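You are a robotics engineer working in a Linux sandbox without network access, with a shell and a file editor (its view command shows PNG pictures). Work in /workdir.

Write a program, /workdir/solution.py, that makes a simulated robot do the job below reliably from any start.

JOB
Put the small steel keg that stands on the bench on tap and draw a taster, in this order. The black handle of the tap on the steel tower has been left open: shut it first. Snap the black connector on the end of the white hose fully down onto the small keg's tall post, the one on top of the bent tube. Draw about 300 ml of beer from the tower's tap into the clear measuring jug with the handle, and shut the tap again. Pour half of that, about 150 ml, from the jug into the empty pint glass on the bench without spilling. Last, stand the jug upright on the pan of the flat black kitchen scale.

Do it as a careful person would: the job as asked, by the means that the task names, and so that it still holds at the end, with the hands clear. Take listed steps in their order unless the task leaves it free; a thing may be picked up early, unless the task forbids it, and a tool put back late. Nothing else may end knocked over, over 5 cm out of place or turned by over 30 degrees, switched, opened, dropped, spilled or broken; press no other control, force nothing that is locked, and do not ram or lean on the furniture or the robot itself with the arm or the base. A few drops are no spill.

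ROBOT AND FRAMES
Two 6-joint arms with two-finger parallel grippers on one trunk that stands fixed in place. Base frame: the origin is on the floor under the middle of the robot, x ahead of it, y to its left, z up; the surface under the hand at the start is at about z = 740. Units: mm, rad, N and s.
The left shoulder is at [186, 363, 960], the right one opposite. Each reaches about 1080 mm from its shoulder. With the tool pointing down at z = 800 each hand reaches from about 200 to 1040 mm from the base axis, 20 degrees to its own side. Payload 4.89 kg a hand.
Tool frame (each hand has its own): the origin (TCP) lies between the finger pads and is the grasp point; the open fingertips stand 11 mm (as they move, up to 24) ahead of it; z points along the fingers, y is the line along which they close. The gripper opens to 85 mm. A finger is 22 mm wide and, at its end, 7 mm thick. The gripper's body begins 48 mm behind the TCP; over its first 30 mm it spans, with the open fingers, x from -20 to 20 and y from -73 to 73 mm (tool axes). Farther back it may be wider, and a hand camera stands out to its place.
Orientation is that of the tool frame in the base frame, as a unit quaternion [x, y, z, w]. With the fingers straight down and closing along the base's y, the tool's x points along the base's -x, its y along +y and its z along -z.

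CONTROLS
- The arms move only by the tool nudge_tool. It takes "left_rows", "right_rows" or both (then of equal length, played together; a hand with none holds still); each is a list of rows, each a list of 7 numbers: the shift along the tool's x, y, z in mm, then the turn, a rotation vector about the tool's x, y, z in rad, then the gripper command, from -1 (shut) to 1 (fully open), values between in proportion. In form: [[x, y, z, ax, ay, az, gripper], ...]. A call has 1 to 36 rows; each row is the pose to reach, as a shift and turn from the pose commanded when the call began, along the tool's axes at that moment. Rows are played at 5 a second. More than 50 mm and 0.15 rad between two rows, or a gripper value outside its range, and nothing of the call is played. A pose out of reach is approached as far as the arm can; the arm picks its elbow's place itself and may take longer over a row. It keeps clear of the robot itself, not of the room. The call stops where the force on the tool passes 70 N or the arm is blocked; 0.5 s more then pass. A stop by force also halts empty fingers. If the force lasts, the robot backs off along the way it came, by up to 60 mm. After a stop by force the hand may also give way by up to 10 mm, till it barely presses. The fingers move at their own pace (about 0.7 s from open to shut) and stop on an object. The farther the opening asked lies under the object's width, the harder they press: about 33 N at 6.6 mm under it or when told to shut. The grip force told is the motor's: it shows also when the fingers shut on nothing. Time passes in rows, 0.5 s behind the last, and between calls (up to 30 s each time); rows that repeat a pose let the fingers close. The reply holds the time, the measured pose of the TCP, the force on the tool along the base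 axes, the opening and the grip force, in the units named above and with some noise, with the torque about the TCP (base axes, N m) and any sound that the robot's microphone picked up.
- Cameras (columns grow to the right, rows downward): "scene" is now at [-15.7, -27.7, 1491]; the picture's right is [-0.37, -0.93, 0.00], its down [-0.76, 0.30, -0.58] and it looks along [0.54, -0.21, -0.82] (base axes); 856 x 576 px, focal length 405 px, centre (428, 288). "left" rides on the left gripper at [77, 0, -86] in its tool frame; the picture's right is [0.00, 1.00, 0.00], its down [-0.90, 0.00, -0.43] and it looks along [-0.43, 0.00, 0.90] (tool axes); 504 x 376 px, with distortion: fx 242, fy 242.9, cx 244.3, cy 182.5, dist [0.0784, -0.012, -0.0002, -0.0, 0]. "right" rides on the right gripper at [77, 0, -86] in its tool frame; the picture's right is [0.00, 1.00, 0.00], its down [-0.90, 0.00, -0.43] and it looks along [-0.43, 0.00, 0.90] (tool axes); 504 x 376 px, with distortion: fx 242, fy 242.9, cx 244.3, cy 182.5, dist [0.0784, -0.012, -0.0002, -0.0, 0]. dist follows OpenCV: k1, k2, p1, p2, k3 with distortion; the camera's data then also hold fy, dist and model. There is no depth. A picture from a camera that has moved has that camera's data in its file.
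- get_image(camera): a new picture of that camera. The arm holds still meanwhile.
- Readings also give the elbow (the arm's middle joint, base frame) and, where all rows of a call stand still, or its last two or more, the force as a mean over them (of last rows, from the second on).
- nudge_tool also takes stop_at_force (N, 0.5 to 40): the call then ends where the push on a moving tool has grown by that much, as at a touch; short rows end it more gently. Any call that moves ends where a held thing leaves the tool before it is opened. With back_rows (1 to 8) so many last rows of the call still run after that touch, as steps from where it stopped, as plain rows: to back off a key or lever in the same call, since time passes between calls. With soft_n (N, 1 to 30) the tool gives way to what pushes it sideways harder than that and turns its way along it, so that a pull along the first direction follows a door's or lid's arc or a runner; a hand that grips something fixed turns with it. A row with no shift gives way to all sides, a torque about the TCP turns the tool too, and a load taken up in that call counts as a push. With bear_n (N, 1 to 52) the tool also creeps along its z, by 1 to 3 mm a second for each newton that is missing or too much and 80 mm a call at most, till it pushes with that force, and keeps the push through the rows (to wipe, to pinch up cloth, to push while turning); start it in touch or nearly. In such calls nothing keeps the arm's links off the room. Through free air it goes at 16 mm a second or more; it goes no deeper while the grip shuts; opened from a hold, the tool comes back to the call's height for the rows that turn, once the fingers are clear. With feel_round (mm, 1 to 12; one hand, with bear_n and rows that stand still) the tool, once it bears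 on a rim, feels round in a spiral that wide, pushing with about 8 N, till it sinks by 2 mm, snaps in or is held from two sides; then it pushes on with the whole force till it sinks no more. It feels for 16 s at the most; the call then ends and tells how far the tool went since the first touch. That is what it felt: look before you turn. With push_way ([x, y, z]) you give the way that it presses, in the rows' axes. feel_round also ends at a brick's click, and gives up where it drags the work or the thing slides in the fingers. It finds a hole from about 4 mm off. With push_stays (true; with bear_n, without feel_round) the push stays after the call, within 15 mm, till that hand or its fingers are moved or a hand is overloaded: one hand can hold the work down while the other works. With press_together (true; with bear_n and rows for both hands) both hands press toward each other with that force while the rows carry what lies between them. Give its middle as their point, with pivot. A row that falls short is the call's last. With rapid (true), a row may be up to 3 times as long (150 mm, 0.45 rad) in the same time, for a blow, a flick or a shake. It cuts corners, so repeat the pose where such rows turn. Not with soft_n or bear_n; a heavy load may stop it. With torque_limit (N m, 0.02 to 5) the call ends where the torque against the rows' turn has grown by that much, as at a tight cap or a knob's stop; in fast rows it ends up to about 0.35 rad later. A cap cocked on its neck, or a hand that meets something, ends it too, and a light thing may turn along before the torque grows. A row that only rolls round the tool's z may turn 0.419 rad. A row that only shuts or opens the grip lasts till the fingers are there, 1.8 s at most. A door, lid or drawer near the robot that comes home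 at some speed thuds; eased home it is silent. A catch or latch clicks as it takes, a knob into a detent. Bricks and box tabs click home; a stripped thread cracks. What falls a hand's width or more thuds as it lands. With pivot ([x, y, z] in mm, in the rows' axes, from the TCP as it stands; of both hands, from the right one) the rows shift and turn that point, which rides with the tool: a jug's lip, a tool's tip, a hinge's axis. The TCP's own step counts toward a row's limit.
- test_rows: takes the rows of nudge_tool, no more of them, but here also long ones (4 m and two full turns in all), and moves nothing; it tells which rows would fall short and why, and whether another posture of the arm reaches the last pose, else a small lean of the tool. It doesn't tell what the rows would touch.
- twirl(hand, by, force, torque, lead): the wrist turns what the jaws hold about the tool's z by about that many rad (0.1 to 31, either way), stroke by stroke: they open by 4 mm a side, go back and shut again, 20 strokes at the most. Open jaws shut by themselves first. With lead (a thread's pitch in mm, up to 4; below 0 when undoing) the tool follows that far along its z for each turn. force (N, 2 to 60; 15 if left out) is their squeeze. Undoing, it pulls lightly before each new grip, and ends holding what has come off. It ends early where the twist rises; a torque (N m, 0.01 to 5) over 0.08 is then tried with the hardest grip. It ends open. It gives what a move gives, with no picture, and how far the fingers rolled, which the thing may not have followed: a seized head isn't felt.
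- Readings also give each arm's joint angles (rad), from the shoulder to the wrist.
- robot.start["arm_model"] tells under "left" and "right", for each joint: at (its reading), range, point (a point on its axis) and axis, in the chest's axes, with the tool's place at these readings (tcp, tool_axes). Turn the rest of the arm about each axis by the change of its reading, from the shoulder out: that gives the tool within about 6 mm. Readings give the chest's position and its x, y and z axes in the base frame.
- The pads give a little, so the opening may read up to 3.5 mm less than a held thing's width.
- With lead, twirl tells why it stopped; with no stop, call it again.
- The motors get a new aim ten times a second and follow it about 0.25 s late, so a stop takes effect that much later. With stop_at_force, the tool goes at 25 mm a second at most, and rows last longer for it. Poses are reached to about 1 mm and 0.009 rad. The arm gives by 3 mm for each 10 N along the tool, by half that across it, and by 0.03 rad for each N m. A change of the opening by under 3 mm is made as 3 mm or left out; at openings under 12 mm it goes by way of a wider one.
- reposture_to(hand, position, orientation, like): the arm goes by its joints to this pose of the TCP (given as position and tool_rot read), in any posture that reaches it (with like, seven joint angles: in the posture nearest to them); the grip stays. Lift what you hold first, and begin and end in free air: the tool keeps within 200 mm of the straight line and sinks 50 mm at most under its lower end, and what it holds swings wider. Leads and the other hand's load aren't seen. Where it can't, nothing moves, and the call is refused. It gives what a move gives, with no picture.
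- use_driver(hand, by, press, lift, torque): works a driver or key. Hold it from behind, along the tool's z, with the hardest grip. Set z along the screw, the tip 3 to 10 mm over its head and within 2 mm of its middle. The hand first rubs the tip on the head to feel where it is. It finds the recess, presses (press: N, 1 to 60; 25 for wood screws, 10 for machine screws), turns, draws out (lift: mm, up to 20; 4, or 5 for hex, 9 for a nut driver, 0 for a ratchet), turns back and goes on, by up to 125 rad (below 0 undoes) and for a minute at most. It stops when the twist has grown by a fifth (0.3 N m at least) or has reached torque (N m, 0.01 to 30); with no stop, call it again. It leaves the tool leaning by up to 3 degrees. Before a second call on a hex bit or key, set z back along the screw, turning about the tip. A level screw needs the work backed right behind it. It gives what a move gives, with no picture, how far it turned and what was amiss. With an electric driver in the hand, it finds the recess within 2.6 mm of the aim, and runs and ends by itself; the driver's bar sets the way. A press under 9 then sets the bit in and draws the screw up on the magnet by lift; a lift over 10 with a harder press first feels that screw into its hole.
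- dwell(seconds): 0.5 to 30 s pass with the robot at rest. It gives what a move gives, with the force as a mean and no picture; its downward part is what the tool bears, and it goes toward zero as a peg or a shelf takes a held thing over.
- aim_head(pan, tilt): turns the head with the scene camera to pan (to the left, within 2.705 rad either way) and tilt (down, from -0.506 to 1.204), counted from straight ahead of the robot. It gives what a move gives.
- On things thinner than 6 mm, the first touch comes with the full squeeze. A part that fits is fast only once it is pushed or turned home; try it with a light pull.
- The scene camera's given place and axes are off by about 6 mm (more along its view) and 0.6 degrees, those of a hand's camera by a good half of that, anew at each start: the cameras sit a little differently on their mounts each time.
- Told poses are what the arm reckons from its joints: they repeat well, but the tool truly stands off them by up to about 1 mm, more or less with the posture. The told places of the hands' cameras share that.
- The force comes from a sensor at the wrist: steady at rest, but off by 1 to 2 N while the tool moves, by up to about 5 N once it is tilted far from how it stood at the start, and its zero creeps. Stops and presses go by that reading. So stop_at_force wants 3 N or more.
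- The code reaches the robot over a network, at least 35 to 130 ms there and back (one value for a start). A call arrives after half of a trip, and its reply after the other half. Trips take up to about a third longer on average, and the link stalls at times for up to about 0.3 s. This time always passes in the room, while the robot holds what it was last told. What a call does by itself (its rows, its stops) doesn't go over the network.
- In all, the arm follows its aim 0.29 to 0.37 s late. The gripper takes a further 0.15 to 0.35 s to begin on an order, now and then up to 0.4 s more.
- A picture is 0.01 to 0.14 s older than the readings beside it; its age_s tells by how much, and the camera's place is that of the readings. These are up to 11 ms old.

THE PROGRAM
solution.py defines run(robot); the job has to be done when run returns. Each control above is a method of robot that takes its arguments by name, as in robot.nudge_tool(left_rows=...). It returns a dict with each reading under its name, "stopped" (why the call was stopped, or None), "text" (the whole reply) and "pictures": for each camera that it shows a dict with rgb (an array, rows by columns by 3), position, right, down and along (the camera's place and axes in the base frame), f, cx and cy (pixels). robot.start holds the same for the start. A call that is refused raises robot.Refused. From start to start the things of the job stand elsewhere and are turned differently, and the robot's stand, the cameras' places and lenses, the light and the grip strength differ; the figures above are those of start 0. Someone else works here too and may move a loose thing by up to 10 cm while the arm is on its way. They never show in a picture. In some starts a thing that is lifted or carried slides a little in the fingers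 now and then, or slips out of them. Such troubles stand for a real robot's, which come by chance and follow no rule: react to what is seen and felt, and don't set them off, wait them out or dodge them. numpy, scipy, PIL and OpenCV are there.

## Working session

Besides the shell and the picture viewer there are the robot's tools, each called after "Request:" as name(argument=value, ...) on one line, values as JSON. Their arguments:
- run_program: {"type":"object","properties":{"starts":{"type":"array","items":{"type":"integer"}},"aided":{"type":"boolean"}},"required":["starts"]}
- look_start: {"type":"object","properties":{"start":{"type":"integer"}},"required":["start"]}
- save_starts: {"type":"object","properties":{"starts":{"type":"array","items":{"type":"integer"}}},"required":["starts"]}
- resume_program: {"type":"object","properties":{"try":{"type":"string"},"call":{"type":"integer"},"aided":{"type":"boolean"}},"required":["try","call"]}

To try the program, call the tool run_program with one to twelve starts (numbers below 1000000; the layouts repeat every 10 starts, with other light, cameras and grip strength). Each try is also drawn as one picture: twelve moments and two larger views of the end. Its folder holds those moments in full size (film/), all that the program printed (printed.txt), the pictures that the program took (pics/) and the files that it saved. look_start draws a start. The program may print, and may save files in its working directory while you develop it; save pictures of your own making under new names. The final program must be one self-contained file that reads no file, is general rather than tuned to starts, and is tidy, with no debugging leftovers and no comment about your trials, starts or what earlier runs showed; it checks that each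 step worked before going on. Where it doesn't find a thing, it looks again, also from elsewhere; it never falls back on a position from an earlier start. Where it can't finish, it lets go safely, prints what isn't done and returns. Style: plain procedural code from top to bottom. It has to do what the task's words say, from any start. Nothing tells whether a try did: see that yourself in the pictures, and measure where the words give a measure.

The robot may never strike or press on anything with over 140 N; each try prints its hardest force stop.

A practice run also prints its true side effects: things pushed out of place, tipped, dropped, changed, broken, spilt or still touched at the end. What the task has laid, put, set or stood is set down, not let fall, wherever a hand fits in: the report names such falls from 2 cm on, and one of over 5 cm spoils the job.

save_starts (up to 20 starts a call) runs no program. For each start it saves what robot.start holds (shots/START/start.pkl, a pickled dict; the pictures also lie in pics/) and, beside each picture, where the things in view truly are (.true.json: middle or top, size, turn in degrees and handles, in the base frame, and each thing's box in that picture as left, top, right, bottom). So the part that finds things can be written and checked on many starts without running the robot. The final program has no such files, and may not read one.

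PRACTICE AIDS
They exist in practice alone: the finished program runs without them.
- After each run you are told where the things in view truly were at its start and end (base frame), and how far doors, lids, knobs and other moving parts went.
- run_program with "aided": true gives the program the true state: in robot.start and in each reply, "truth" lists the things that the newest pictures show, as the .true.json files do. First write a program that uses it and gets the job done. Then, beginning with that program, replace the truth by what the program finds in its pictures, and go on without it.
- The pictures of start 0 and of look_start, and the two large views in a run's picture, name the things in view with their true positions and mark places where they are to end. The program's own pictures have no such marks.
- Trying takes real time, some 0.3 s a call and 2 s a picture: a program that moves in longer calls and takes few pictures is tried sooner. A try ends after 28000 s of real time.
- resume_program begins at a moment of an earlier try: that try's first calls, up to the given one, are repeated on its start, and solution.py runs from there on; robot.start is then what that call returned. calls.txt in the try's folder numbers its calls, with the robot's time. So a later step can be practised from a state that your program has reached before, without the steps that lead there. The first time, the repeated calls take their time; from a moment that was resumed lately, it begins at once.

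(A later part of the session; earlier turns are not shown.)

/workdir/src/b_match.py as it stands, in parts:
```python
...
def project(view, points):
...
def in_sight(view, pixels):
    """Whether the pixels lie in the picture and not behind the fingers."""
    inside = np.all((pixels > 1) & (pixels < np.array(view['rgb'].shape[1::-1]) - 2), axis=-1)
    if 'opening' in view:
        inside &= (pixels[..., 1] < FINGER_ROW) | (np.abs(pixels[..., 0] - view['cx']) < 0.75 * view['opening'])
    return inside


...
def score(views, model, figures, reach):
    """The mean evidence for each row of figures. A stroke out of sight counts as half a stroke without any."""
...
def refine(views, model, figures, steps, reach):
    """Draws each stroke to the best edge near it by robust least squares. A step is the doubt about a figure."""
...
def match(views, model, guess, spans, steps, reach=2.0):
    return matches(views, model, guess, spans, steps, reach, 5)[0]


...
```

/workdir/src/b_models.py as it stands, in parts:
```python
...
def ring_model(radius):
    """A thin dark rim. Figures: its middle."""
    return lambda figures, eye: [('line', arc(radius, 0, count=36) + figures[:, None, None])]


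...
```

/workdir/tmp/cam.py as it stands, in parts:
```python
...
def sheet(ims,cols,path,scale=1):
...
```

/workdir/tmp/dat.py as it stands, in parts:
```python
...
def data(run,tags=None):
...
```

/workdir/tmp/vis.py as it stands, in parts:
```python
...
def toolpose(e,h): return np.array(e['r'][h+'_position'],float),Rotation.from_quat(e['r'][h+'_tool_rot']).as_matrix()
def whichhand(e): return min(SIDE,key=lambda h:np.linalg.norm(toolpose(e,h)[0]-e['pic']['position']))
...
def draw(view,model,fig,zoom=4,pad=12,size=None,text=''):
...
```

```bash
cd /workdir/runs; cat 023_start110/printed.txt | cut -c1-260 | head -90
```

```text
22 calibrate left [ 0.35 -0.17  1.39] 0.51
39 calibrate right [-0.73 -1.54  1.9 ] 0.49
39 survey {'keg': (array([508.14, -46.77, 740.  ]), np.float64(0.32806004169402814)), 'tap': (array([ 818.5 ,  149.16, 1023.  ,   -0.01,    0.56]), np.float64(0.31908500301559695)), 'jug': (array([273.7 ,  85.58, 883.5 ]), np.float64(0.22549356399946516)), 'gl
78 tap [ 818.12  149.83 1023.      0.      0.56] 0.5
88 tap shift [-0.    0.25  0.  ] 18.9
90 shut p [819.7, 149.8, 1101.5] F [-6.7, -0.7, 0.8] w 18.9  
98 tapangle [ 817.5   150.05 1023.3     0.     -0.01] 0.67
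112 postfar [ 479.23  -69.85 1208.71   -0.22   -0.19] 0.68
128 post [ 476.19  -73.02 1210.73   -0.21   -0.19] 0.66
132 plug places [array([ 372.34, -253.42,  752.7 ]), array([ 436.18, -421.63,  752.7 ]), array([ 436.17, -421.75,  752.7 ]), array([ 436.19, -527.69,  752.7 ]), array([ 436.2 , -527.71,  752.7 ]), array([ 244.2 , -414.66,  752.7 ]), array([678.92, 147.39, 752.
140 plug [ 388.77 -250.11  752.7    -3.15    0.      0.  ] 0.61
146 plugnear [ 389.32 -250.25  752.7    -3.15    0.      0.  ] 0.58
152 touch p [386.4, -250.1, 761.7] F [-0.4, 0.1, 0.6] w 47.2 row 10 (right hand):  change 
155 grip [-3.32  0.   12.2   0.    0.    3.14]
157 plughand [-3.47  0.   12.04  0.01 -0.    3.14] 0.48
162 plughand [-4.59  0.08 12.4  -0.    0.1   3.14] 0.34
166 plughand [-2.34  0.44  9.2  -0.02  0.16  3.14] 0.44
167 postheld [ 476.34  -72.72 1210.58   -0.21   -0.19] 0.62
176 feel p [479.8, -80.3, 1219.2] F [-1.9, -2.8, -0.3] w 25.9 row 10 (right hand): it sank and bears again, or  
176 depth 5.04
181 push p [480.5, -79.8, 1217.8] F [-4.4, -6.5, 21.3] w 25.9  
181 depth 6.62
186 push p [484.4, -74.7, 1197.0] F [-0.9, -8.2, 16.1] w 25.7  ['heard: snap']
186 depth 28.35
192 seated [-8.87 -0.19  0.04 -0.    0.    3.54] 0.49
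192 seated depth 18.87
202 jug [273.72  85.84 740.    -2.02] 0.79
202 here {1: np.float64(50.681427418539926), -1: np.float64(74.51313716827394)} onward [40, 40]
206 jugnear [274.11  85.93 740.    -2.02] 0.35
216 held [ 1.57 -0.05 -3.65  0.    0.04  0.  ] 0.75
218 contents 46.93
218 tray heading 140.27
222 held [ 1.8  -0.11 -2.92  0.    0.01  0.  ] 0.57
225 held [ 1.67 -0.13 -3.24  0.    0.04  0.  ] 0.69
227 held [ 1.64 -0.18 -2.94  0.    0.04  0.  ] 0.69
231 set p [703.2, 210.5, 871.5] F [0.1, 0.2, 0.4] w 50.0 row 10 (left hand):  changed 
237 jugnear [760.26 160.82 758.     2.45] 0.26
252 tap shift [ 0.   -0.24 -0.  ] 18.9
253 watch (array([768.78, 173.11, 903.  ]), np.float64(0.19907642735375297)) 0.11 [768.44 173.27 903.  ] 0.11
261 flow time 6.4
268 tapangle [ 817.84  149.94 1023.38    0.      0.  ] 0.67
273 glass [569.21 159.23 889.  ] 0.83
284 jug [760.27 161.31 758.     2.46] 0.55
284 here {1: np.float64(17.03682045349479), -1: np.float64(-2.1409227003875344)} onward [np.float64(32.02803990153285), np.float64(43.97791676862873)]
294 jugnear [761.17 161.32 758.     2.46] 0.24
298 glass [569.39 158.89 889.  ] 0.83
309 jug [760.6  161.05 758.     2.46] 0.55
309 here {1: np.float64(16.62605285759163), -1: np.float64(-2.0277176824037113)} onward [np.float64(31.822519753428423), np.float64(43.7462620599171)]
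319 jugnear [761.17 161.37 758.     2.46] 0.22
322 glass [569.4  159.19 889.  ] 0.83
333 jug [760.72 161.29 758.     2.46] 0.54
333 here {1: np.float64(16.65949318059922), -1: np.float64(-2.235081660538107)} onward [np.float64(32.08752883234604), np.float64(44.01942156673057)]
343 jugnear [761.14 161.54 758.     2.46] 0.23
347 glass [569.16 159.02 889.  ] 0.83
358 jug [760.84 161.32 758.     2.46] 0.52
358 here {1: np.float64(16.57129757583199), -1: np.float64(-2.360955293069125)} onward [np.float64(31.81966512389593), np.float64(43.76697841426743)]
368 jugnear [761.2  161.   758.     2.46] 0.24
371 glass [569.17 159.01 889.  ] 0.83
382 jug [760.61 161.29 758.     2.46] 0.54
382 here {1: np.float64(16.74633374652163), -1: np.float64(-2.231955942883829)} onward [np.float64(31.819256646219543), np.float64(43.765342448490344)]
393 jugnear [761.2  161.27 758.     2.46] 0.24
396 glass [569.51 158.89 889.  ] 0.83
407 jug [760.8  161.35 758.     2.46] 0.49
407 here {1: np.float64(16.6183183825206), -1: np.float64(-2.3929221005178363)} onward [np.float64(31.88263426806384), np.float64(43.795359393752335)]
417 jugnear [761.27 161.4  758.     2.46] 0.25
420 glass [569.56 158.92 889.  ] 0.83
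432 jug [760.34 161.17 758.     2.46] 0.54
432 here {1: np.float64(16.906262330925472), -1: np.float64(-2.0452965518201154)} onward [np.float64(31.93746397380096), np.float64(43.84638042161265)]
442 jugnear [761.07 161.36 758.     2.46] 0.25
451 held [ 1.53  0.13 -2.46  0.   -0.04  0.  ] 0.75
453 contents 351.72
455 held [ 1.35  0.21 -2.56  0.   -0.03  0.  ] 0.75
455 pour heading 330.0 31.94
459 held [ 1.34  0.21 -2.06  0.   -0.08  0.  ] 0.8
461 held [ 1.44  0.24 -2.42  0.   -0.05  0.  ] 0.85
464 held [ 1.27  0.4  -2.33  0.   -0.05  0.  ] 0.84
466 held [ 1.25  0.38 -2.35  0.   -0.05  0.  ] 0.85
467 watch (array([574.39, 171.34, 889.  ]), np.float64(0.5170211262173123)) 0.22 [573.94 171.74 889.  ] 0.21
Traceback (most recent call last):
  File "solution.py", line 1469, in run
    steps[0][1](robot)
    ~~~~~~~~~~~^^^^^^^
  File "solution.py", line 1426, in pour_half
    if carry(robot, 'left', route_to('left', *tilted(angle, [0])[0], 35)) and pour(robot, angle, glass_has_moved):
                                                                              ~~~~^^^^^^^^^^^^^^^^^^^^^^^^^^^^^^^
  File "solution.py", line 1400, in pour
```

```bash
cd /workdir/runs; cat 023_start113/printed.txt | cut -c1-260 | head -90; cat ../tmp/dat.py; cat ../tmp/vis.py
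```

```text
23 calibrate left [ 1.06  3.48 -6.89] 0.57
40 calibrate right [ 5.36 -0.99 -4.74] 0.5
40 survey {'keg': (array([605.96, -95.44, 740.  ]), np.float64(0.3773375521375223)), 'tap': (array([ 915.32,   99.66, 1023.  ,    0.  ,    0.56]), np.float64(0.26811056313519355)), 'jug': (array([347.73, 289.59, 883.5 ]), np.float64(0.11492905472264145)), 'gla
104 survey {'keg': (array([605.96, -95.44, 740.  ]), np.float64(0.3773375521375223)), 'tap': (array([ 915.32,   99.66, 1023.  ,    0.  ,    0.56]), np.float64(0.26811056313519355)), 'jug': (array([347.73, 289.59, 883.5 ]), np.float64(0.11492905472264145)), 'gl
144 survey {'keg': (array([605.96, -95.44, 740.  ]), np.float64(0.3773375521375223)), 'tap': (array([ 915.32,   99.66, 1023.  ,    0.  ,    0.56]), np.float64(0.26811056313519355)), 'jug': (array([347.73, 289.59, 883.5 ]), np.float64(0.11492905472264145)), 'gl
166 tap [ 917.05   97.51 1023.      0.      0.55] 0.49
177 tap shift [ 0.   -0.22 -0.  ] 18.9
179 shut p [918.8, 97.3, 1101.5] F [-7.0, 0.0, 0.5] w 18.9  
187 tapangle [ 917.02   97.76 1023.18    0.     -0.  ] 0.65
213 postfar [ 579.21 -117.77 1207.98   -0.23   -0.17] 0.61
228 post [ 575.67 -122.65 1209.53   -0.23   -0.17] 0.65
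233 plug places [array([ 474.2 , -299.58,  752.7 ]), array([ 538.42, -467.49,  752.7 ]), array([ 538.45, -467.5 ,  752.7 ]), array([ 538.54, -570.04,  752.7 ]), array([ 538.54, -570.  ,  752.7 ]), array([ 520.54, -448.6 ,  752.7 ]), array([ 522.16, -589.17,  7
249 plug [ 488.78 -299.24  752.7    -3.14    0.      0.  ] 0.6
256 plugnear [ 489.77 -300.57  752.7    -3.15    0.      0.  ] 0.57
262 touch p [486.5, -300.3, 761.6] F [0.2, -0.7, 1.3] w 47.2 row 11 (right hand):  change 
266 grip [-3.18  0.   12.2   0.    0.    3.14]
267 plughand [-3.37  0.03 11.44  0.   -0.02  3.14] 0.46
272 plughand [ 0.14  0.14  8.46 -0.02  0.07  3.14] 0.4
276 plughand [-2.    0.68 10.19 -0.04  0.2   3.14] 0.45
278 postheld [ 576.04 -122.36 1209.43   -0.23   -0.17] 0.63
286 feel p [578.3, -132.7, 1222.0] F [-1.4, 2.1, 0.1] w 26.8 row 10 (right hand): it sank and bears again, or  
286 depth 0.99
288 plughand [-1.89  0.72 10.11 -0.04  0.2   3.14] 0.46
296 feel p [578.2, -132.9, 1222.3] F [-0.9, 2.2, -0.2] w 26.8 row 10 (right hand): it sank and bears again, or  
296 depth 0.54
298 plughand [-1.84  0.68 10.01 -0.04  0.2   3.14] 0.46
317 feel p [578.6, -133.5, 1221.2] F [-1.2, 2.3, 0.5] w 26.8 row 10 (right hand): it sank and bears again, or  
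317 depth 1.52
319 plughand [-1.29  0.75  9.94 -0.03  0.22  3.14] 0.47
330 feel p [578.7, -132.9, 1221.8] F [-1.2, 2.7, -0.5] w 26.8 row 10 (right hand): it sank and bears again, or  
330 depth 0.7
332 plughand [-1.1   0.58  9.62 -0.03  0.23  3.14] 0.42
343 feel p [578.7, -132.9, 1221.7] F [-1.8, 2.4, 0.5] w 26.4 row 10 (right hand): it sank and bears again, or  
343 depth 0.62
346 plughand [-1.37  0.41  9.99 -0.02  0.2   3.14] 0.43
357 feel p [576.9, -126.3, 1226.1] F [-7.1, 0.4, 3.2] w 26.8  
357 depth -2.88
359 plughand [-0.89  0.53  9.54 -0.03  0.23  3.14] 0.45
375 AGAIN p [488.2, -299.4, 839.7] F [0.0, 0.0, -0.3] w 55.6  
397 postfar [ 583.51 -123.96 1212.6    -0.17   -0.23] 0.62
413 post [ 577.01 -126.08 1211.66   -0.19   -0.23] 0.67
423 plug [ 491.01 -298.16  752.7     3.1     0.      0.  ] 0.55
431 plugnear [ 491.83 -298.69  752.7     3.1     0.      0.  ] 0.57
437 touch p [488.2, -298.4, 761.7] F [0.1, -0.1, 0.7] w 47.2 row 11 (right hand):  change 
440 grip [-3.64  0.   11.6   0.    0.    3.14]
442 plughand [-3.47  0.03 11.19  0.    0.04  3.14] 0.47
447 plughand [-13.86   0.64  19.14   0.03  -0.36   3.14] 0.42
450 plughand [-13.41   0.85  18.08   0.03  -0.41   3.14] 0.35
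452 postheld [ 577.16 -126.04 1211.62   -0.19   -0.23] 0.63
474 feel p [586.1, -152.3, 1211.2] F [-3.5, -3.5, 5.3] w 26.8  
474 depth 11.29
479 push p [588.5, -150.9, 1202.7] F [-0.3, -7.9, 19.6] w 26.8  
479 depth 20.18
484 push p [595.6, -144.1, 1174.6] F [2.0, -11.0, 25.3] w 26.8  
484 depth 49.92
486 plughand [-17.93   0.68  29.71  -0.01  -0.13   3.14] 0.19
501 AGAIN p [491.2, -302.5, 846.5] F [-0.1, 0.2, 0.1] w 55.6  
523 postfar [ 579.04 -119.11 1210.61   -0.23   -0.17] 0.61
539 post [ 575.57 -123.03 1210.23   -0.23   -0.17] 0.66
549 plug [ 586.44 -221.66  752.7     0.05    0.      0.  ] 0.28
555 plug [ 408.15 -247.35  752.7    -3.28    0.      0.  ] 0.44
585 plug [ 400.49 -247.04  752.7    -3.2     0.      0.  ] 0.64
593 plugnear [ 398.72 -246.88  752.7    -3.21    0.      0.  ] 0.59
600 touch p [395.9, -246.1, 756.5] F [0.3, -0.1, 0.3] w 85.2  
602 grip [-3.52  0.   11.    0.    0.    3.14]
604 plughand [-3.76 -0.07 10.64 -0.    0.01  3.14] 0.48
609 plughand [ 9.02 -0.06 -1.28 -0.05  0.25  3.14] 0.36
614 plughand [-2.03  0.1   8.82 -0.01  0.04  3.14] 0.44
615 postheld [ 575.61 -122.38 1210.51   -0.23   -0.17] 0.73
627 feel p [582.9, -126.4, 1227.1] F [-8.0, 0.4, 7.6] w 26.8  
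627 depth -2.65
629 plughand [-1.89  0.12  8.84 -0.    0.04  3.14] 0.45
645 feel p [585.4, -126.4, 1191.6] F [-6.4, 5.6, 0.7] w 25.2  ['heard: snap']
645 depth 31.79
650 seated [-10.65  -0.08  -0.06  -0.     0.     3.03] 0.7
650 seated depth 20.65
659 jug [349.12 288.06 740.     0.63] 0.54
659 here {1: np.float64(86.99999999999977), -1: np.float64(86.99999999999977)} onward [40, 40]
664 jugnear [350.08 287.27 740.     0.63] 0.16
667 jug [349.26 288.09 740.     0.63] 0.53
667 here {1: np.float64(87.0), -1: np.float64(87.0)} onward [40, 40]
672 jugnear [350.46 287.16 740.     0.63] 0.18
675 jug [349.12 288.14 740.     0.63] 0.54
675 here {1: np.float64(86.99999999999977), -1: np.float64(86.99999999999977)} onward [40, 40]
680 jugnear [351.06 286.78 740.     0.63] 0.18
683 jug [349.09 288.07 740.     0.63] 0.52
683 here {1: np.float64(86.99999999999977), -1: np.float64(86.99999999999977)} onward [40, 40]
688 jugnear [349.92 287.04 740.     0.63] 0.14
691 jug [349.23 288.36 740.     0.63] 0.53
691 here {1: np.float64(87.0), -1: np.float64(87.0)} onward [40, 40]
import pickle,glob,sys
from cam import *
def data(run,tags=None):
    out=[]
    for d in sorted(glob.glob(f'/workdir/runs/{run}'+('' if 'start' in run else '*'))):
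        try: D=pickle.load(open(d+'/data.pkl','rb'))
        except FileNotFoundError: continue
        for i,e in enumerate(D):
            if tags is None or e['tag'] in tags:
                e['pic']={k:(np.array(v) if isinstance(v,(list,tuple)) else v) for k,v in e['pic'].items()}
                e['pic']['rgb']=np.array(Image.open(f'{d}/d{i:03d}.png').convert('RGB')); e['id']=d.split('/')[-1].replace('_start','s')+'.%d'%i; out.append(e)
    return out
def lab(im,t):
    im=np.ascontiguousarray(im).copy(); cv2.putText(im,t,(2,12),0,0.45,(255,255,0)); return im
if __name__=='__main__':
    D=data(sys.argv[1],sys.argv[2].split(',')); 
    if len(sys.argv)>5: D=eval('D[%s]'%sys.argv[5])
    sheet([lab(e['pic']['rgb'],e['id']+' '+e['tag']) for e in D],int(sys.argv[3]),'/workdir/tmp/v.png',float(sys.argv[4])); print(len(D))
import sys; sys.path.insert(0,'/workdir/tmp')
from dat import *
import time,os
_s=''.join(open('/workdir/src/'+f).read() for f in ('a_motion.py','b_match.py','b_models.py') if os.path.exists('/workdir/src/'+f))
exec(_s,globals())
np.set_printoptions(precision=2,suppress=True,linewidth=170)
def toolpose(e,h): return np.array(e['r'][h+'_position'],float),Rotation.from_quat(e['r'][h+'_tool_rot']).as_matrix()
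def whichhand(e): return min(SIDE,key=lambda h:np.linalg.norm(toolpose(e,h)[0]-e['pic']['position']))
def intool(e,h=None):
    p,R=toolpose(e,h or whichhand(e)); v={k:x for k,x in e['pic'].items() if isinstance(k,str)}
    v['position']=R.T@(v['position']-p)
    for k in('right','down','along'): v[k]=R.T@v[k]
    return v
def draw(view,model,fig,zoom=4,pad=12,size=None,text=''):
    parts=model(np.array([fig],float),view['position']); E=np.vstack([project(view,s[0]) for k,s in parts]); H,W=view['rgb'].shape[:2]
    lo=np.clip(E.reshape(-1,2).min(0)-pad,0,[W-9,H-9]).astype(int); hi=np.clip(E.reshape(-1,2).max(0)+pad,lo+8,[W,H]).astype(int)
    if size: zoom=size/max(hi-lo)
    im=cv2.resize(view['rgb'][lo[1]:hi[1],lo[0]:hi[0]],None,fx=zoom,fy=zoom,interpolation=cv2.INTER_CUBIC)
    for a,b in (E-lo+0.5)*zoom-0.5:
        m=(a+b)/2; r=b-a; r/=np.linalg.norm(r)+1e-9; n=r[::-1]*[-1,1]
        cv2.line(im,tuple(((m-2*r)*16).astype(int)),tuple(((m+2*r)*16).astype(int)),(0,255,0),1,cv2.LINE_AA,4)
        cv2.circle(im,tuple(((m+4*n)*16).astype(int)),8,(255,0,255),-1,cv2.LINE_AA,4)
    return lab(im,text)
def OFF(e): return e['found']['off']

def joint_fit(sets,model,shape,sdoubt,own,odoubt,rounds=4,reach=2):
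    "alternate: shape figures (first) shared by all sets, own figures per set"
    own=[np.array(o,float) for o in own]; shape=np.array(shape,float); n=len(shape)
    for r in range(rounds):
        own=[refine(vs,lambda f,eye:model(np.hstack([np.tile(shape,(len(f),1)),f]),eye),o,np.array(odoubt,float),reach) for vs,o in zip(sets,own)]
        look={v['position'].tobytes():i for i,vs in enumerate(sets) for v in vs}; m=len(own[0])
        def big(f,eye):
            i=look[eye.tobytes()]; return model(np.hstack([f[:,:n],f[:,n+i*m:n+i*m+m]]),eye)
        f=refine([v for vs in sets for v in vs],big,np.hstack([shape]+own),np.hstack([sdoubt]+[odoubt]*len(own)).astype(float),reach)
        shape=f[:n]; own=list(f[n:].reshape(-1,m))
    return shape,np.array(own)
def runs(D): return sorted({e['id'].split('.')[0] for e in D})
def of(D,run): return [e for e in D if e['id'].startswith(run+'.')]

_park={}
def mounted(e):
    "the picture in the tool frame, by the mount measured at rest"
    run=e['id'].split('.')[0]; h=whichhand(e)
    if (run,h) not in _park: _park[run,h]=intool(data(run.replace('s','_start'),['parkL' if h=='left' else 'parkR'])[0],h)
    v={k:x for k,x in e['pic'].items() if isinstance(k,str)}
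    for k in('position','right','down','along'): v[k]=_park[run,h][k].copy()
    v['position']+=np.random.normal(0,1e-6,3)
    return v
_fix=pickle.load(open('/workdir/tmp/fix.pkl','rb')) if os.path.exists('/workdir/tmp/fix.pkl') else {}
def fixof(e):
    run=e['id'].split('.')[0]; h=whichhand(e)
    if (run,h) not in _fix:
        D=[x for x in data(run.replace('s','_start'),['parkL','parkR','survey'] if run.startswith('022') else ['parkL','parkR','tap','postfar','tray']) if whichhand(x)==h]
        _fix[run,h]=match([mounted(x) for x in D],fingers_model,[0,0,0],[12,9,12],[1.5]*3)[0]; pickle.dump(_fix,open('/workdir/tmp/fix.pkl','wb'))
    return _fix[run,h]
def V(e):
    "corrected view in the base frame"
    v={k:x for k,x in e['pic'].items() if isinstance(k,str)}
    if 'dist' in v:
        m=mounted(e); o=fixof(e); v['position']=v['position']-sum(v[k]*(m[k]@o) for k in('right','down','along')); v['opening']=e['r'][whichhand(e)+'_width']
    return v
def VT(e):
    v=mounted(e); v['position']=v['position']-fixof(e); return v
def side_on(v,o,axis,hr,w,step,g=5):
    F=facing(np.array([o],float),axis,v['position'])[0]
    im,A,B=plane(v,o,F[:,2],F[:,0],hr,(-w,w) if np.isscalar(w) else w,step); return grid(im,A,B,g) if g else im
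```

```bash
cd /workdir/tmp; python3 dat.py 023_start113 plughand,postheld,seated 6 0.55; grep -n "force\|stopped" ../runs/023_start113/calls.txt | head -5; head -c 1500 ../runs/023_start113/calls.txt
```

```text
21
1 2.8 s nudge_tool
2 5.4 s nudge_tool
3 6.7 s aim_head
4 8.2 s nudge_tool
5 9.4 s nudge_tool
6 10.5 s dwell
7 10.5 s get_image
8 13.2 s nudge_tool
9 14.2 s dwell
10 14.3 s get_image
11 16.1 s nudge_tool
12 17.2 s dwell
13 17.2 s get_image
14 19.8 s nudge_tool
15 20.9 s dwell
16 20.9 s get_image
17 22.8 s nudge_tool
18 25.0 s nudge_tool
19 26.2 s nudge_tool
20 27.3 s dwell
21 27.3 s get_image
22 29.9 s nudge_tool
23 31.0 s dwell
24 31.0 s get_image
25 32.9 s nudge_tool
26 33.9 s dwell
27 34.0 s get_image
28 36.6 s nudge_tool
29 37.7 s dwell
30 37.7 s get_image
31 39.5 s nudge_tool
32 71.1 s nudge_tool
33 72.7 s nudge_tool
34 73.8 s dwell
35 73.8 s get_image
36 76.5 s nudge_tool
37 77.5 s dwell
38 77.6 s get_image
39 79.4 s nudge_tool
40 80.4 s dwell
41 80.5 s get_image
42 83.1 s nudge_tool
43 84.2 s dwell
44 84.2 s get_image
45 86.7 s nudge_tool
46 88.2 s nudge_tool
47 89.8 s nudge_tool
48 90.9 s dwell
49 90.9 s get_image
50 93.5 s nudge_tool
51 94.6 s dwell
52 94.7 s get_image
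53 96.5 s nudge_tool
54 97.5 s dwell
55 97.6 s get_image
56 100.2 s nudge_tool
57 101.3 s dwell
58 101.3 s get_image
59 103.7 s nudge_tool
60 112.7 s nudge_tool
61 114.3 s nudge_tool
62 115.3 s dwell
63 115.4 s get_image
64 118.0 s nudge_tool
65 119.1 s dwell
66 119.1 s get_image
67 120.9 s nudge_tool
68 122.0 s dwell
69 122.0 s get_image
70 124.7 s nudge_tool
71 125.7 s dwell
72 125.8 s get_image
73 127.6 s nudge_tool
74 129.1 s nudge_tool
75 130.5 s nudge_tool
76 131.7 s dwell
77 131.7 s get_image
78 
```

View /workdir/tmp/v.png

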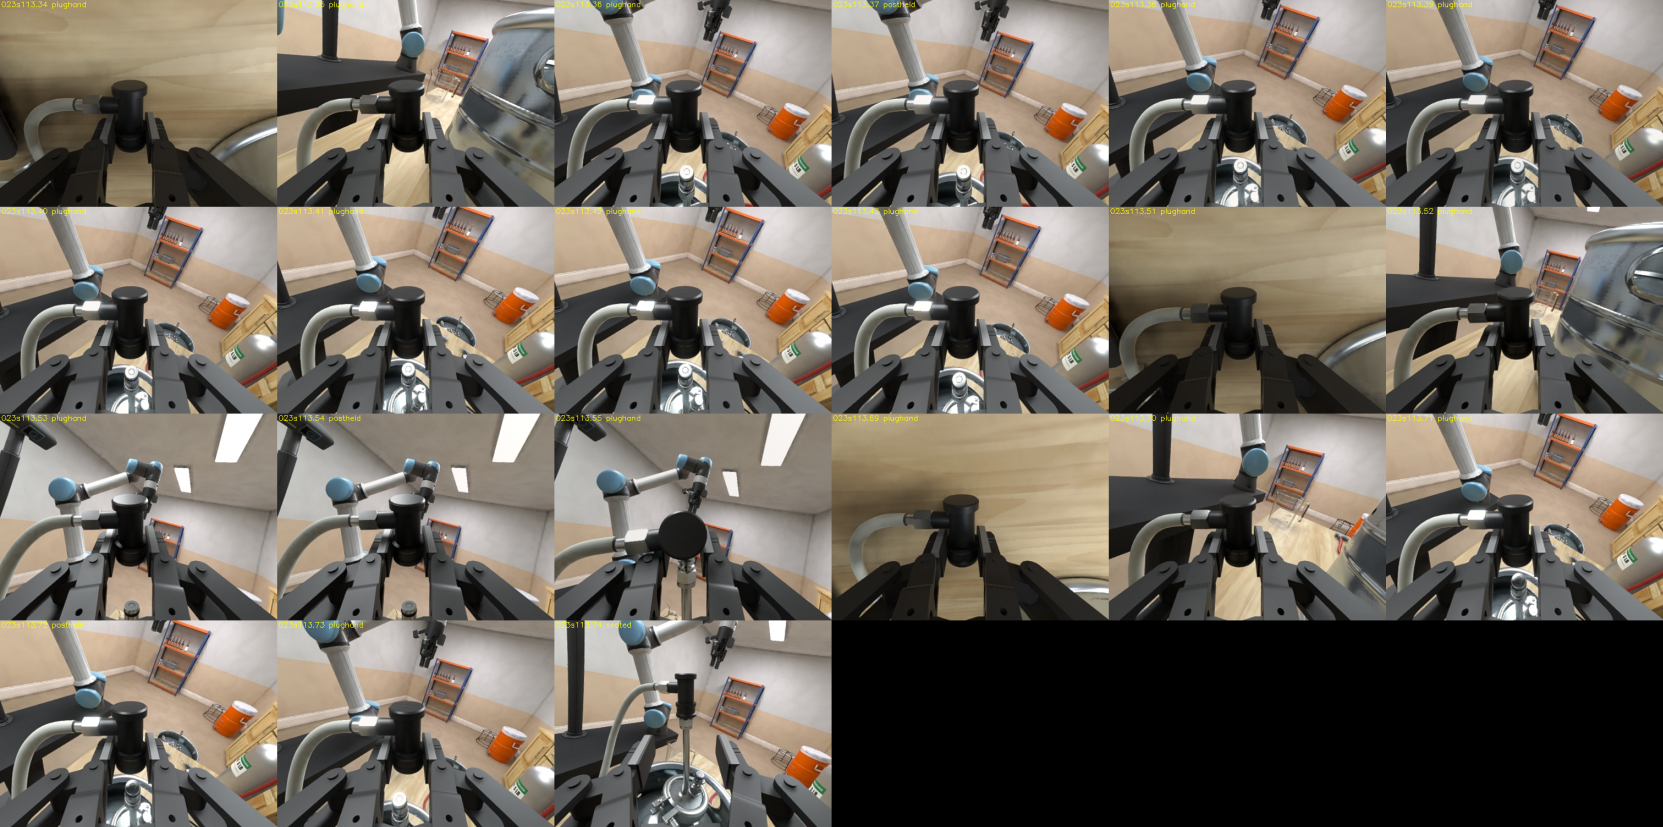

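```bash
cd /workdir/tmp; cat > t_ph.py <<'EOF'
from vis import *
def HV(e,h='right'):
    v={k:x for k,x in e['pic'].items() if isinstance(k,str)}; v.pop('opening',None); return v
D=data('023',['plughand'])
ims=[]
for e in D:
    v=HV(e); g=np.array([-3.4,0,11.5,0,0,np.pi])
    s0=score([v],plug_model,g[None],1.5)[0]
    f,s=match([v],plug_model,g,[10,0,10,0,0.45,0],[2,0.3,2,0.02,0.09,0])
    f2=refine([v],plug_model,g,np.array([0.5,0.3,0.5,0.01,0.01,0]),2); s2=score([v],plug_model,f2[None],1.5)[0]
    print(e['id'],round(s0,2),f,round(s,2),f2,round(s2,2))
    if e['id'].split('.')[1] in('34','35','36','52','53','70'):
        ims+= [draw(v,plug_model,g,size=330,text=e['id']),draw(v,plug_model,f,size=330)]
ims=[cv2.copyMakeBorder(i,0,340-i.shape[0],0,340-i.shape[1],0) for i in ims]
sheet(ims,4,'/workdir/tmp/v.png',1)
EOF
python3 t_ph.py
```

```text
023s110.18 0.47 [-3.47  0.01 12.03  0.01 -0.01  3.14] 0.48 [-3.45  0.02 12.02  0.01 -0.    3.14] 0.48
023s110.19 0.25 [-4.76  0.08 12.56 -0.    0.1   3.14] 0.34 [-2.55  0.05 10.56  0.   -0.01  3.14] 0.26
023s110.20 0.36 [-2.27  0.41  9.11 -0.02  0.16  3.14] 0.44 [-3.65 -0.05 10.4   0.01  0.01  3.14] 0.37
023s113.34 0.47 [-3.36  0.03 11.43  0.   -0.02  3.14] 0.46 [-3.38  0.   11.5   0.   -0.01  3.14] 0.46
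023s113.35 0.28 [ 0.01  0.15  8.6  -0.02  0.07  3.14] 0.4 [-2.18  0.04 10.58 -0.01  0.01  3.14] 0.35
023s113.36 0.38 [-2.04  0.64 10.22 -0.04  0.2   3.14] 0.45 [-3.39 -0.07 11.36  0.   -0.01  3.14] 0.39
023s113.38 0.45 [-2.    0.52 10.13 -0.03  0.19  3.14] 0.46 [-3.48  0.02 11.46  0.   -0.01  3.14] 0.44
023s113.39 0.45 [-1.93  0.5  10.04 -0.03  0.2   3.14] 0.46 [-3.46  0.03 11.44  0.   -0.01  3.14] 0.44
023s113.40 0.43 [-3.08  0.04 11.51  0.01  0.01  3.14] 0.43 [-3.11  0.07 11.53  0.01  0.    3.14] 0.43
023s113.41 0.4 [-3.08 -0.23 11.66  0.02  0.04  3.14] 0.43 [-3.11  0.05 11.57  0.01  0.02  3.14] 0.42
023s113.42 0.4 [ 0.36  0.54  8.08 -0.04  0.3   3.14] 0.42 [-2.97  0.07 11.55  0.01  0.01  3.14] 0.4
023s113.43 0.38 [ 0.38  0.43  7.99 -0.04  0.3   3.14] 0.42 [-2.92  0.05 11.55  0.01  0.02  3.14] 0.4
023s113.51 0.45 [-3.47  0.05 11.19  0.    0.04  3.14] 0.47 [-3.58  0.04 11.26  0.01  0.02  3.14] 0.46
023s113.52 0.26 [-13.9    0.63  19.23   0.03  -0.36   3.14] 0.42 [-3.51  0.19 11.37 -0.01  0.04  3.14] 0.28
023s113.53 0.2 [-13.41   0.77  18.47   0.03  -0.36   3.14] 0.35 [-4.52 -0.23 12.16 -0.02  0.01  3.14] 0.34
023s113.55 0.05 [-8.33  0.17  8.35 -0.03  0.53  3.14] 0.23 [-2.56  0.05 10.84 -0.02 -0.    3.14] 0.08
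023s113.69 0.42 [-3.77 -0.08 10.66 -0.    0.01  3.14] 0.48 [-3.8  -0.06 10.69 -0.    0.01  3.14] 0.48
023s113.70 0.19 [-4.85  0.28 11.81 -0.02  0.17  3.14] 0.29 [-3.09  0.05 10.26 -0.01  0.02  3.14] 0.28
023s113.71 0.38 [-3.85 -0.02 10.47 -0.    0.01  3.14] 0.47 [-3.88 -0.   10.51 -0.    0.01  3.14] 0.47
023s113.73 0.4 [-2.25  0.08  9.17 -0.    0.04  3.14] 0.46 [-2.91  0.05  9.76 -0.    0.02  3.14] 0.45
```

View /workdir/tmp/v.png

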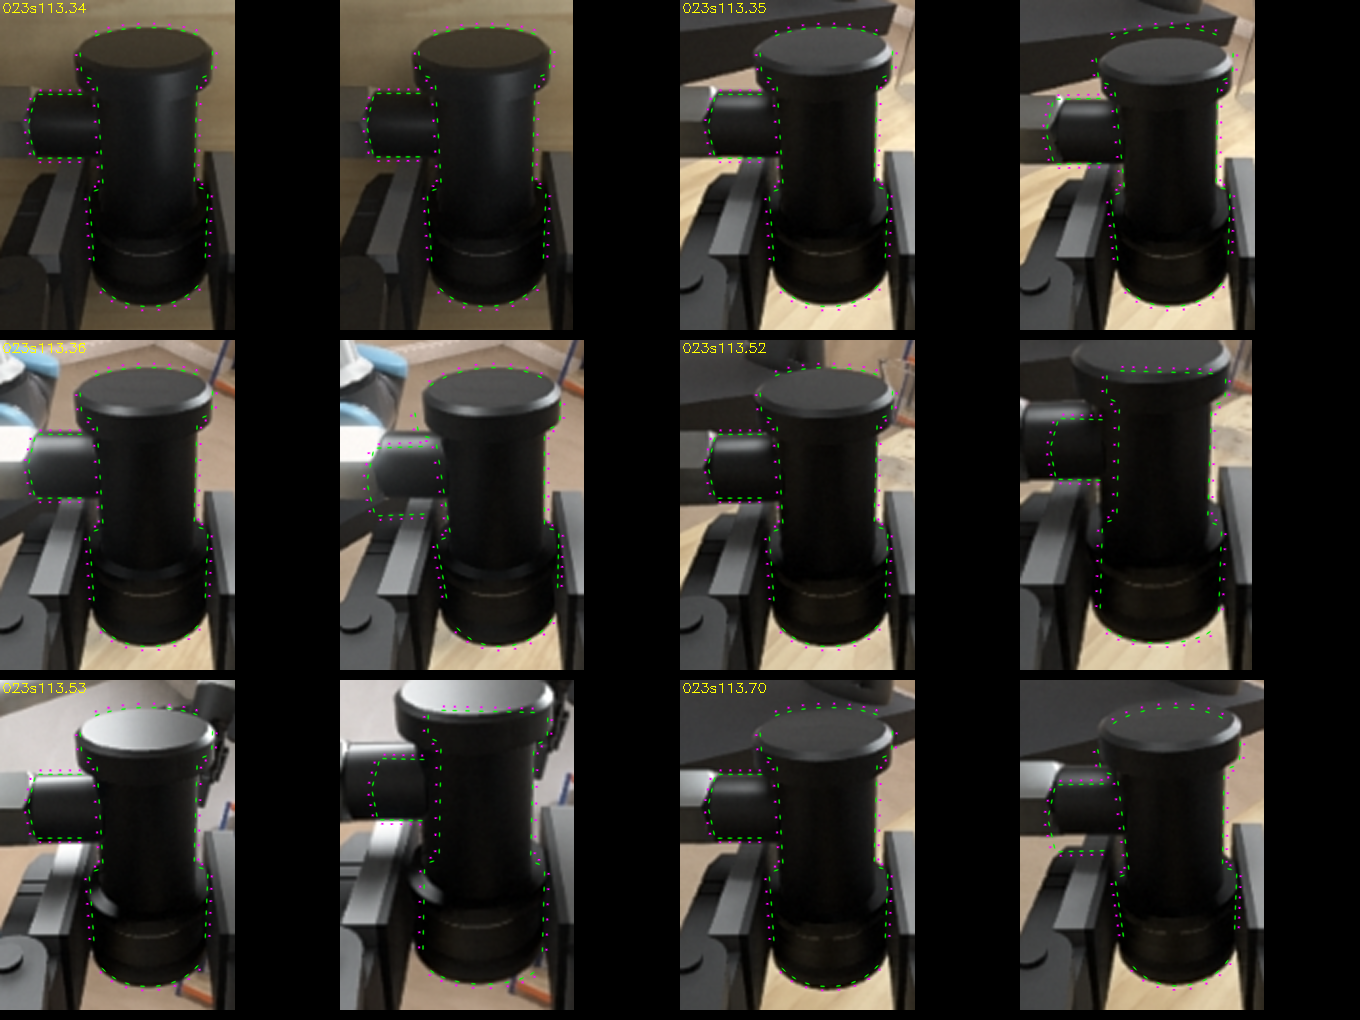

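```bash
cd /workdir/tmp; cat > t_p2.py <<'EOF'
from vis import *
def PV(e): return {k:x for k,x in e['pic'].items() if isinstance(k,str)}
D=data('023',['postfar','post'])
ims=[]
for i in range(0,len(D),5):
    S=D[i:i+5]; T=S[0]['truth']; t=[v for k,v in T.items() if 'beer post' in k]
    off=np.array([100,-50,0]) if '113' in S[0]['id'] else np.zeros(3)
    true=np.array([476.6,-72.9,1209.6,-0.23,-0.17]); true[:3]+=off
    far=[PV(e) for e in S[:2]]; near=[PV(e) for e in S[2:]]
    f,s=match(far,post_model,true,[2,2,6,0,0],[2,2,2,0.03,0.03]); print(S[0]['id'],'far',f-true,s)
    g,s=match(near,post_model,true,[6,6,6,0,0],[1.5,1.5,1.5,0.03,0.03]); print('  near free lean',g-true,s)
    g,s=match(near,post_model,true,[6,6,6,0,0],[1.5,1.5,1.5,0.005,0.005]); print('  near',g-true,s)
    h,s=match(near+far,post_model,true,[6,6,6,0,0],[1.5,1.5,1.5,0.03,0.03]); print('  all',h-true,s)
    ims+=[draw(v,post_model,true,size=300,text=e['id']) for v,e in zip(far+near,S)]
ims=[cv2.copyMakeBorder(i,0,305-i.shape[0],0,max(0,230-i.shape[1]),0)[:,:230] for i in ims]
sheet(ims,5,'/workdir/tmp/v.png',1)
EOF
python3 t_p2.py
```

```text
023s110.11 far [ 2.65  2.99 -0.87  0.01 -0.02] 0.6773970127105713
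  near free lean [-0.39 -0.12  1.18  0.02 -0.02] 0.6620152698863636
  near [-0.64  0.37  0.75  0.01 -0.01] 0.657570967240767
  all [-1.01  1.    0.27  0.   -0.  ] 0.4669670792608302
023s113.27 far [ 2.62  5.07 -1.59 -0.    0.  ] 0.6053434213002523
  near free lean [-0.85 -0.11  0.16 -0.   -0.  ] 0.6544454652005016
  near [-0.83 -0.09  0.12 -0.   -0.  ] 0.6524387936750461
  all [-1.08  0.85  0.17  0.02 -0.1 ] 0.5121472403726864
023s113.44 far [ 2.63  3.61  1.02  0.01 -0.01] 0.6035864353179932
  near free lean [-0.65 -0.51  0.3  -0.    0.  ] 0.6844802688766312
  near [-0.62 -0.54  0.29 -0.    0.  ] 0.6839588989704957
  all [-1.    0.39 -0.24 -0.01  0.02] 0.5248306766633064
023s113.56 far [ 2.16  4.12  0.88 -0.01  0.  ] 0.6114117304484049
  near free lean [-1.02 -0.27  0.74  0.   -0.01] 0.6572508531458238
  near [-1.1   0.    0.54 -0.   -0.  ] 0.6563609067131492
  all [-1.39  1.06 -0.39 -0.01  0.01] 0.5028309657655913
```

View /workdir/tmp/v.png

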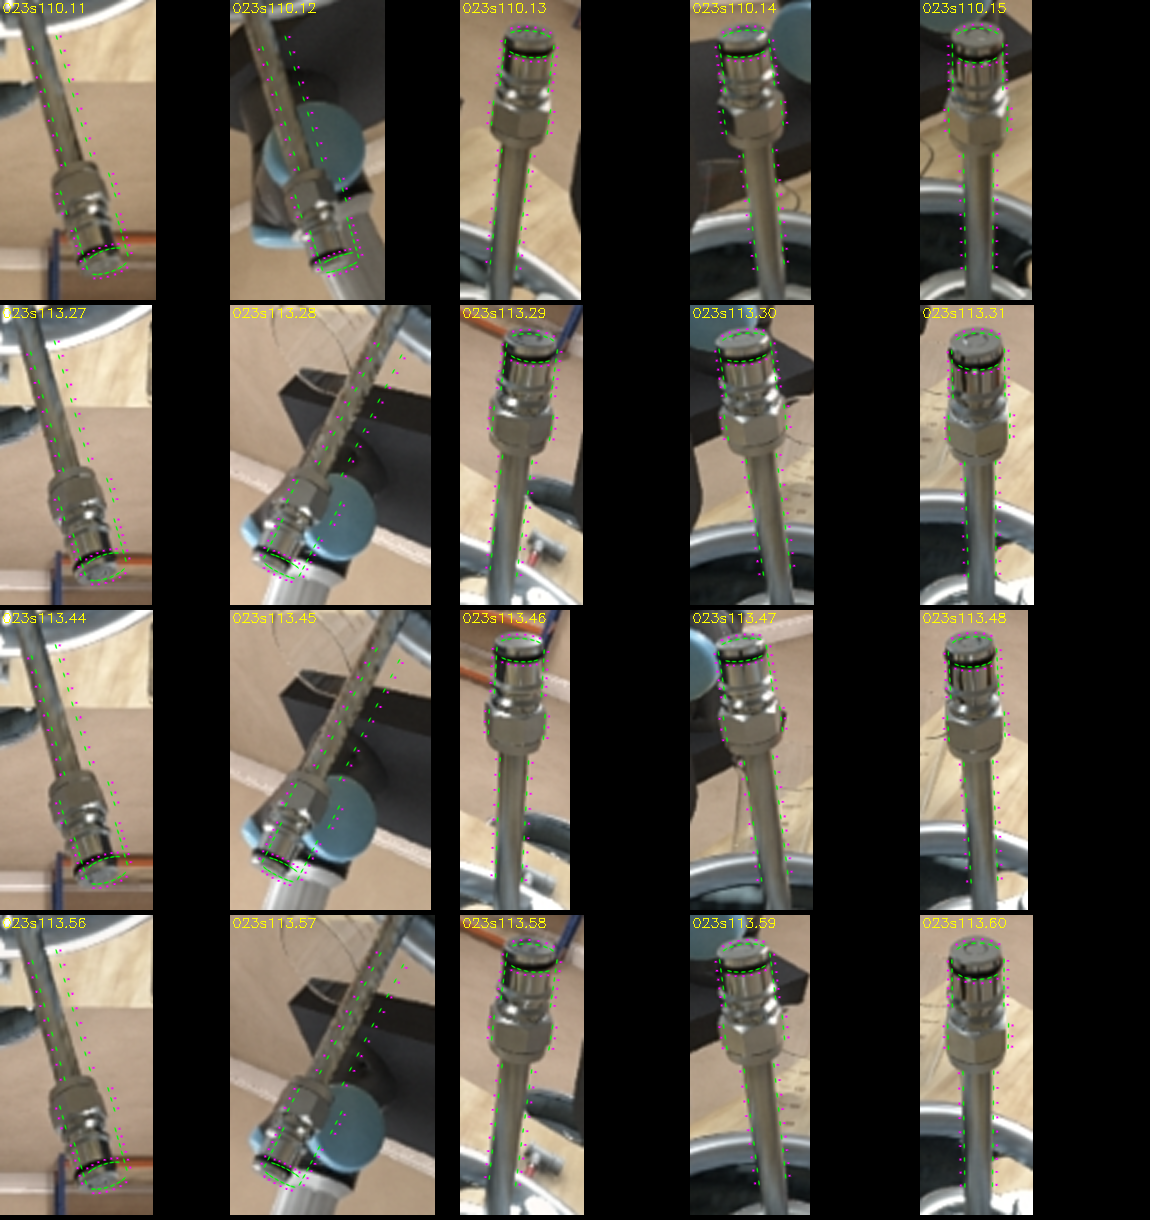

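```bash
cd /workdir/tmp; cat > t_jn.py <<'EOF'
from vis import *
def PV(e): return {k:x for k,x in e['pic'].items() if isinstance(k,str)}
D=data('023',['jugnear'])
ims=[]
for e in [D[0],D[1],D[2],D[-1]]:
    v=PV(e); foot,a=e['found']['jug']; g=np.array([*foot,a])
    for m,r in((near_jug_model,3.5),(jug_model,2),(jug_model,3)):
        print(e['id'],r,*match([v],m,g,[20,20,0,0],[1.5,1.5,0,0],r))
    ims.append(draw(v,jug_model,g,size=600,pad=40,text=e['id']))
ims=[cv2.copyMakeBorder(i,0,605-i.shape[0],0,605-i.shape[1],0) for i in ims]
sheet(ims,2,'/workdir/tmp/v.png',1)
EOF
python3 t_jn.py; grep survey ../runs/023_start113/printed.txt | head -1
```

```text
023s110.24 3.5 [274.11  85.93 740.    -2.02] 0.3545725259436182
023s110.24 2 [274.17  85.8  740.    -2.02] 0.3120839911771108
023s110.24 3 [274.19  85.75 740.    -2.02] 0.33928161069571255
023s110.29 3.5 [760.26 160.82 758.     2.45] 0.25507245412686974
023s110.29 2 [759.97 161.24 758.     2.45] 0.22205699362405917
023s110.29 3 [760.   161.22 758.     2.45] 0.2792488191185928
023s110.34 3.5 [761.17 161.32 758.     2.46] 0.2415157836160542
023s110.34 2 [760.95 161.44 758.     2.46] 0.270594561541522
023s110.34 3 [760.95 161.45 758.     2.46] 0.30205533533920476
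023s113.90 3.5 [349.97 287.38 740.     0.63] 0.14153223861882716
023s113.90 2 [349.37 287.67 740.     0.63] 0.07575894579475309
023s113.90 3 [349.4  287.66 740.     0.63] 0.10823581836841724
40 survey {'keg': (array([605.96, -95.44, 740.  ]), np.float64(0.3773375521375223)), 'tap': (array([ 915.32,   99.66, 1023.  ,    0.  ,    0.56]), np.float64(0.26811056313519355)), 'jug': (array([347.73, 289.59, 883.5 ]), np.float64(0.11492905472264145)), 'glass': (array([178.69, 675.93, 889.  ]), np.float64(0.0010397221772901473)), 'scale': (array([ 440.78, -517.69,  758.  ,    0.01]), np.float64(0.3647852579752604))}
```

View /workdir/tmp/v.png

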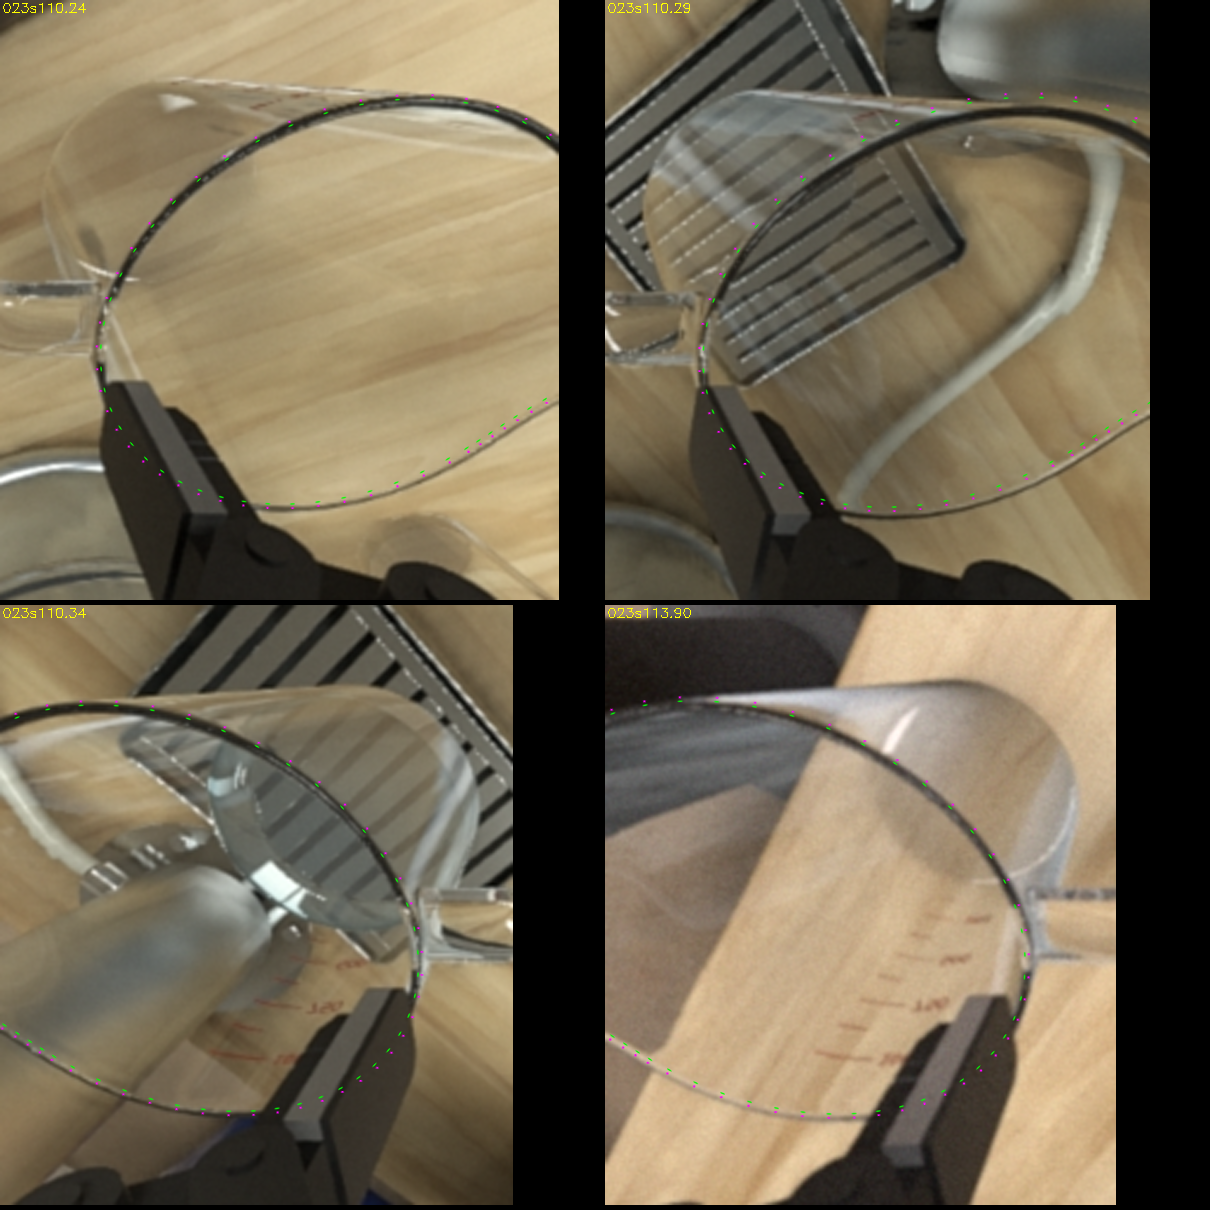

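```bash
cd /workdir/tmp; cat > t_g.py <<'EOF'
from vis import *
def PV(e): return {k:x for k,x in e['pic'].items() if isinstance(k,str)}
D=data('023_start113',['survey'])
g=np.array([709,122,889.])
ims=[]
for i,e in enumerate(D):
    v=PV(e); h=whichhand(e)
    if i<8:
        m=data('023_start113',['tap'])[0]['mounts'][h]; v['position']=v['position']-toolpose(e,h)[1]@m['error']
    px=project(v,g[None])
    if in_sight(v,px)[0]:
        print(e['id'],h,px,score([v],ring_model(39.7),g[None],1.5),*match([v],ring_model(39.7),g,[12,12,0],[3,3,0],2))
        if i<16: ims.append(draw(v,ring_model(39.7),g,size=280,pad=30,text=e['id']))
ims=[cv2.copyMakeBorder(i,0,285-i.shape[0],0,285-i.shape[1],0) for i in ims]
sheet(ims,5,'/workdir/tmp/v.png',1)
EOF
python3 t_g.py
```

```text
023s113.1 left [[232.05 244.22]] [-0.19] [710.85 109.07 889.  ] -0.09544857343037923
023s113.2 left [[229.9  124.76]] [-0.18] [703.15 122.11 889.  ] -0.04660463333129883
023s113.3 left [[119.04 123.82]] [-0.18] [704.08 121.21 889.  ] 0.13812046580844456
023s113.6 right [[358.98 120.94]] [0.03] [708.98 124.47 889.  ] 0.13126603762308756
023s113.7 right [[478.99 119.35]] [-0.01] [707.26 124.5  889.  ] 0.042889232066140245
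023s113.9 left [[256.8  223.23]] [-0.19] [726.37 117.91 889.  ] 0.010317221283912659
023s113.10 left [[260.6   97.76]] [-0.11] [703.21 121.16 889.  ] 0.24749390284220377
023s113.11 left [[138.89  97.04]] [-0.01] [706.37 120.72 889.  ] 0.1569221019744873
023s113.14 right [[337.94  93.92]] [0.39] [707.74 123.1  889.  ] 0.47107712427775067
023s113.15 right [[468.55  90.41]] [-0.25] [727.28 126.53 889.  ] -0.17867777082655165
023s113.17 left [[214.64 257.65]] [-0.3] [708.78 118.4  889.  ] -0.26695524321662056
023s113.18 left [[211.09 142.7 ]] [-0.23] [725.92 135.63 889.  ] -0.13667096032036674
023s113.19 left [[105.04 140.74]] [-0.25] [703.63 121.55 889.  ] 0.0050651464197370745
023s113.22 right [[371.07 138.43]] [0.11] [708.72 125.41 889.  ] 0.2445125314924452
023s113.23 right [[485.94 136.77]] [-0.48] [703.04 106.25 889.  ] -0.21073117463485055
023s113.65 right [[339.43  93.37]] [0.34] [707.94 123.23 889.  ] 0.3502572642432319
023s113.66 right [[467.2   89.53]] [-0.35] [705.96 126.46 889.  ] -0.15034985542297363
```

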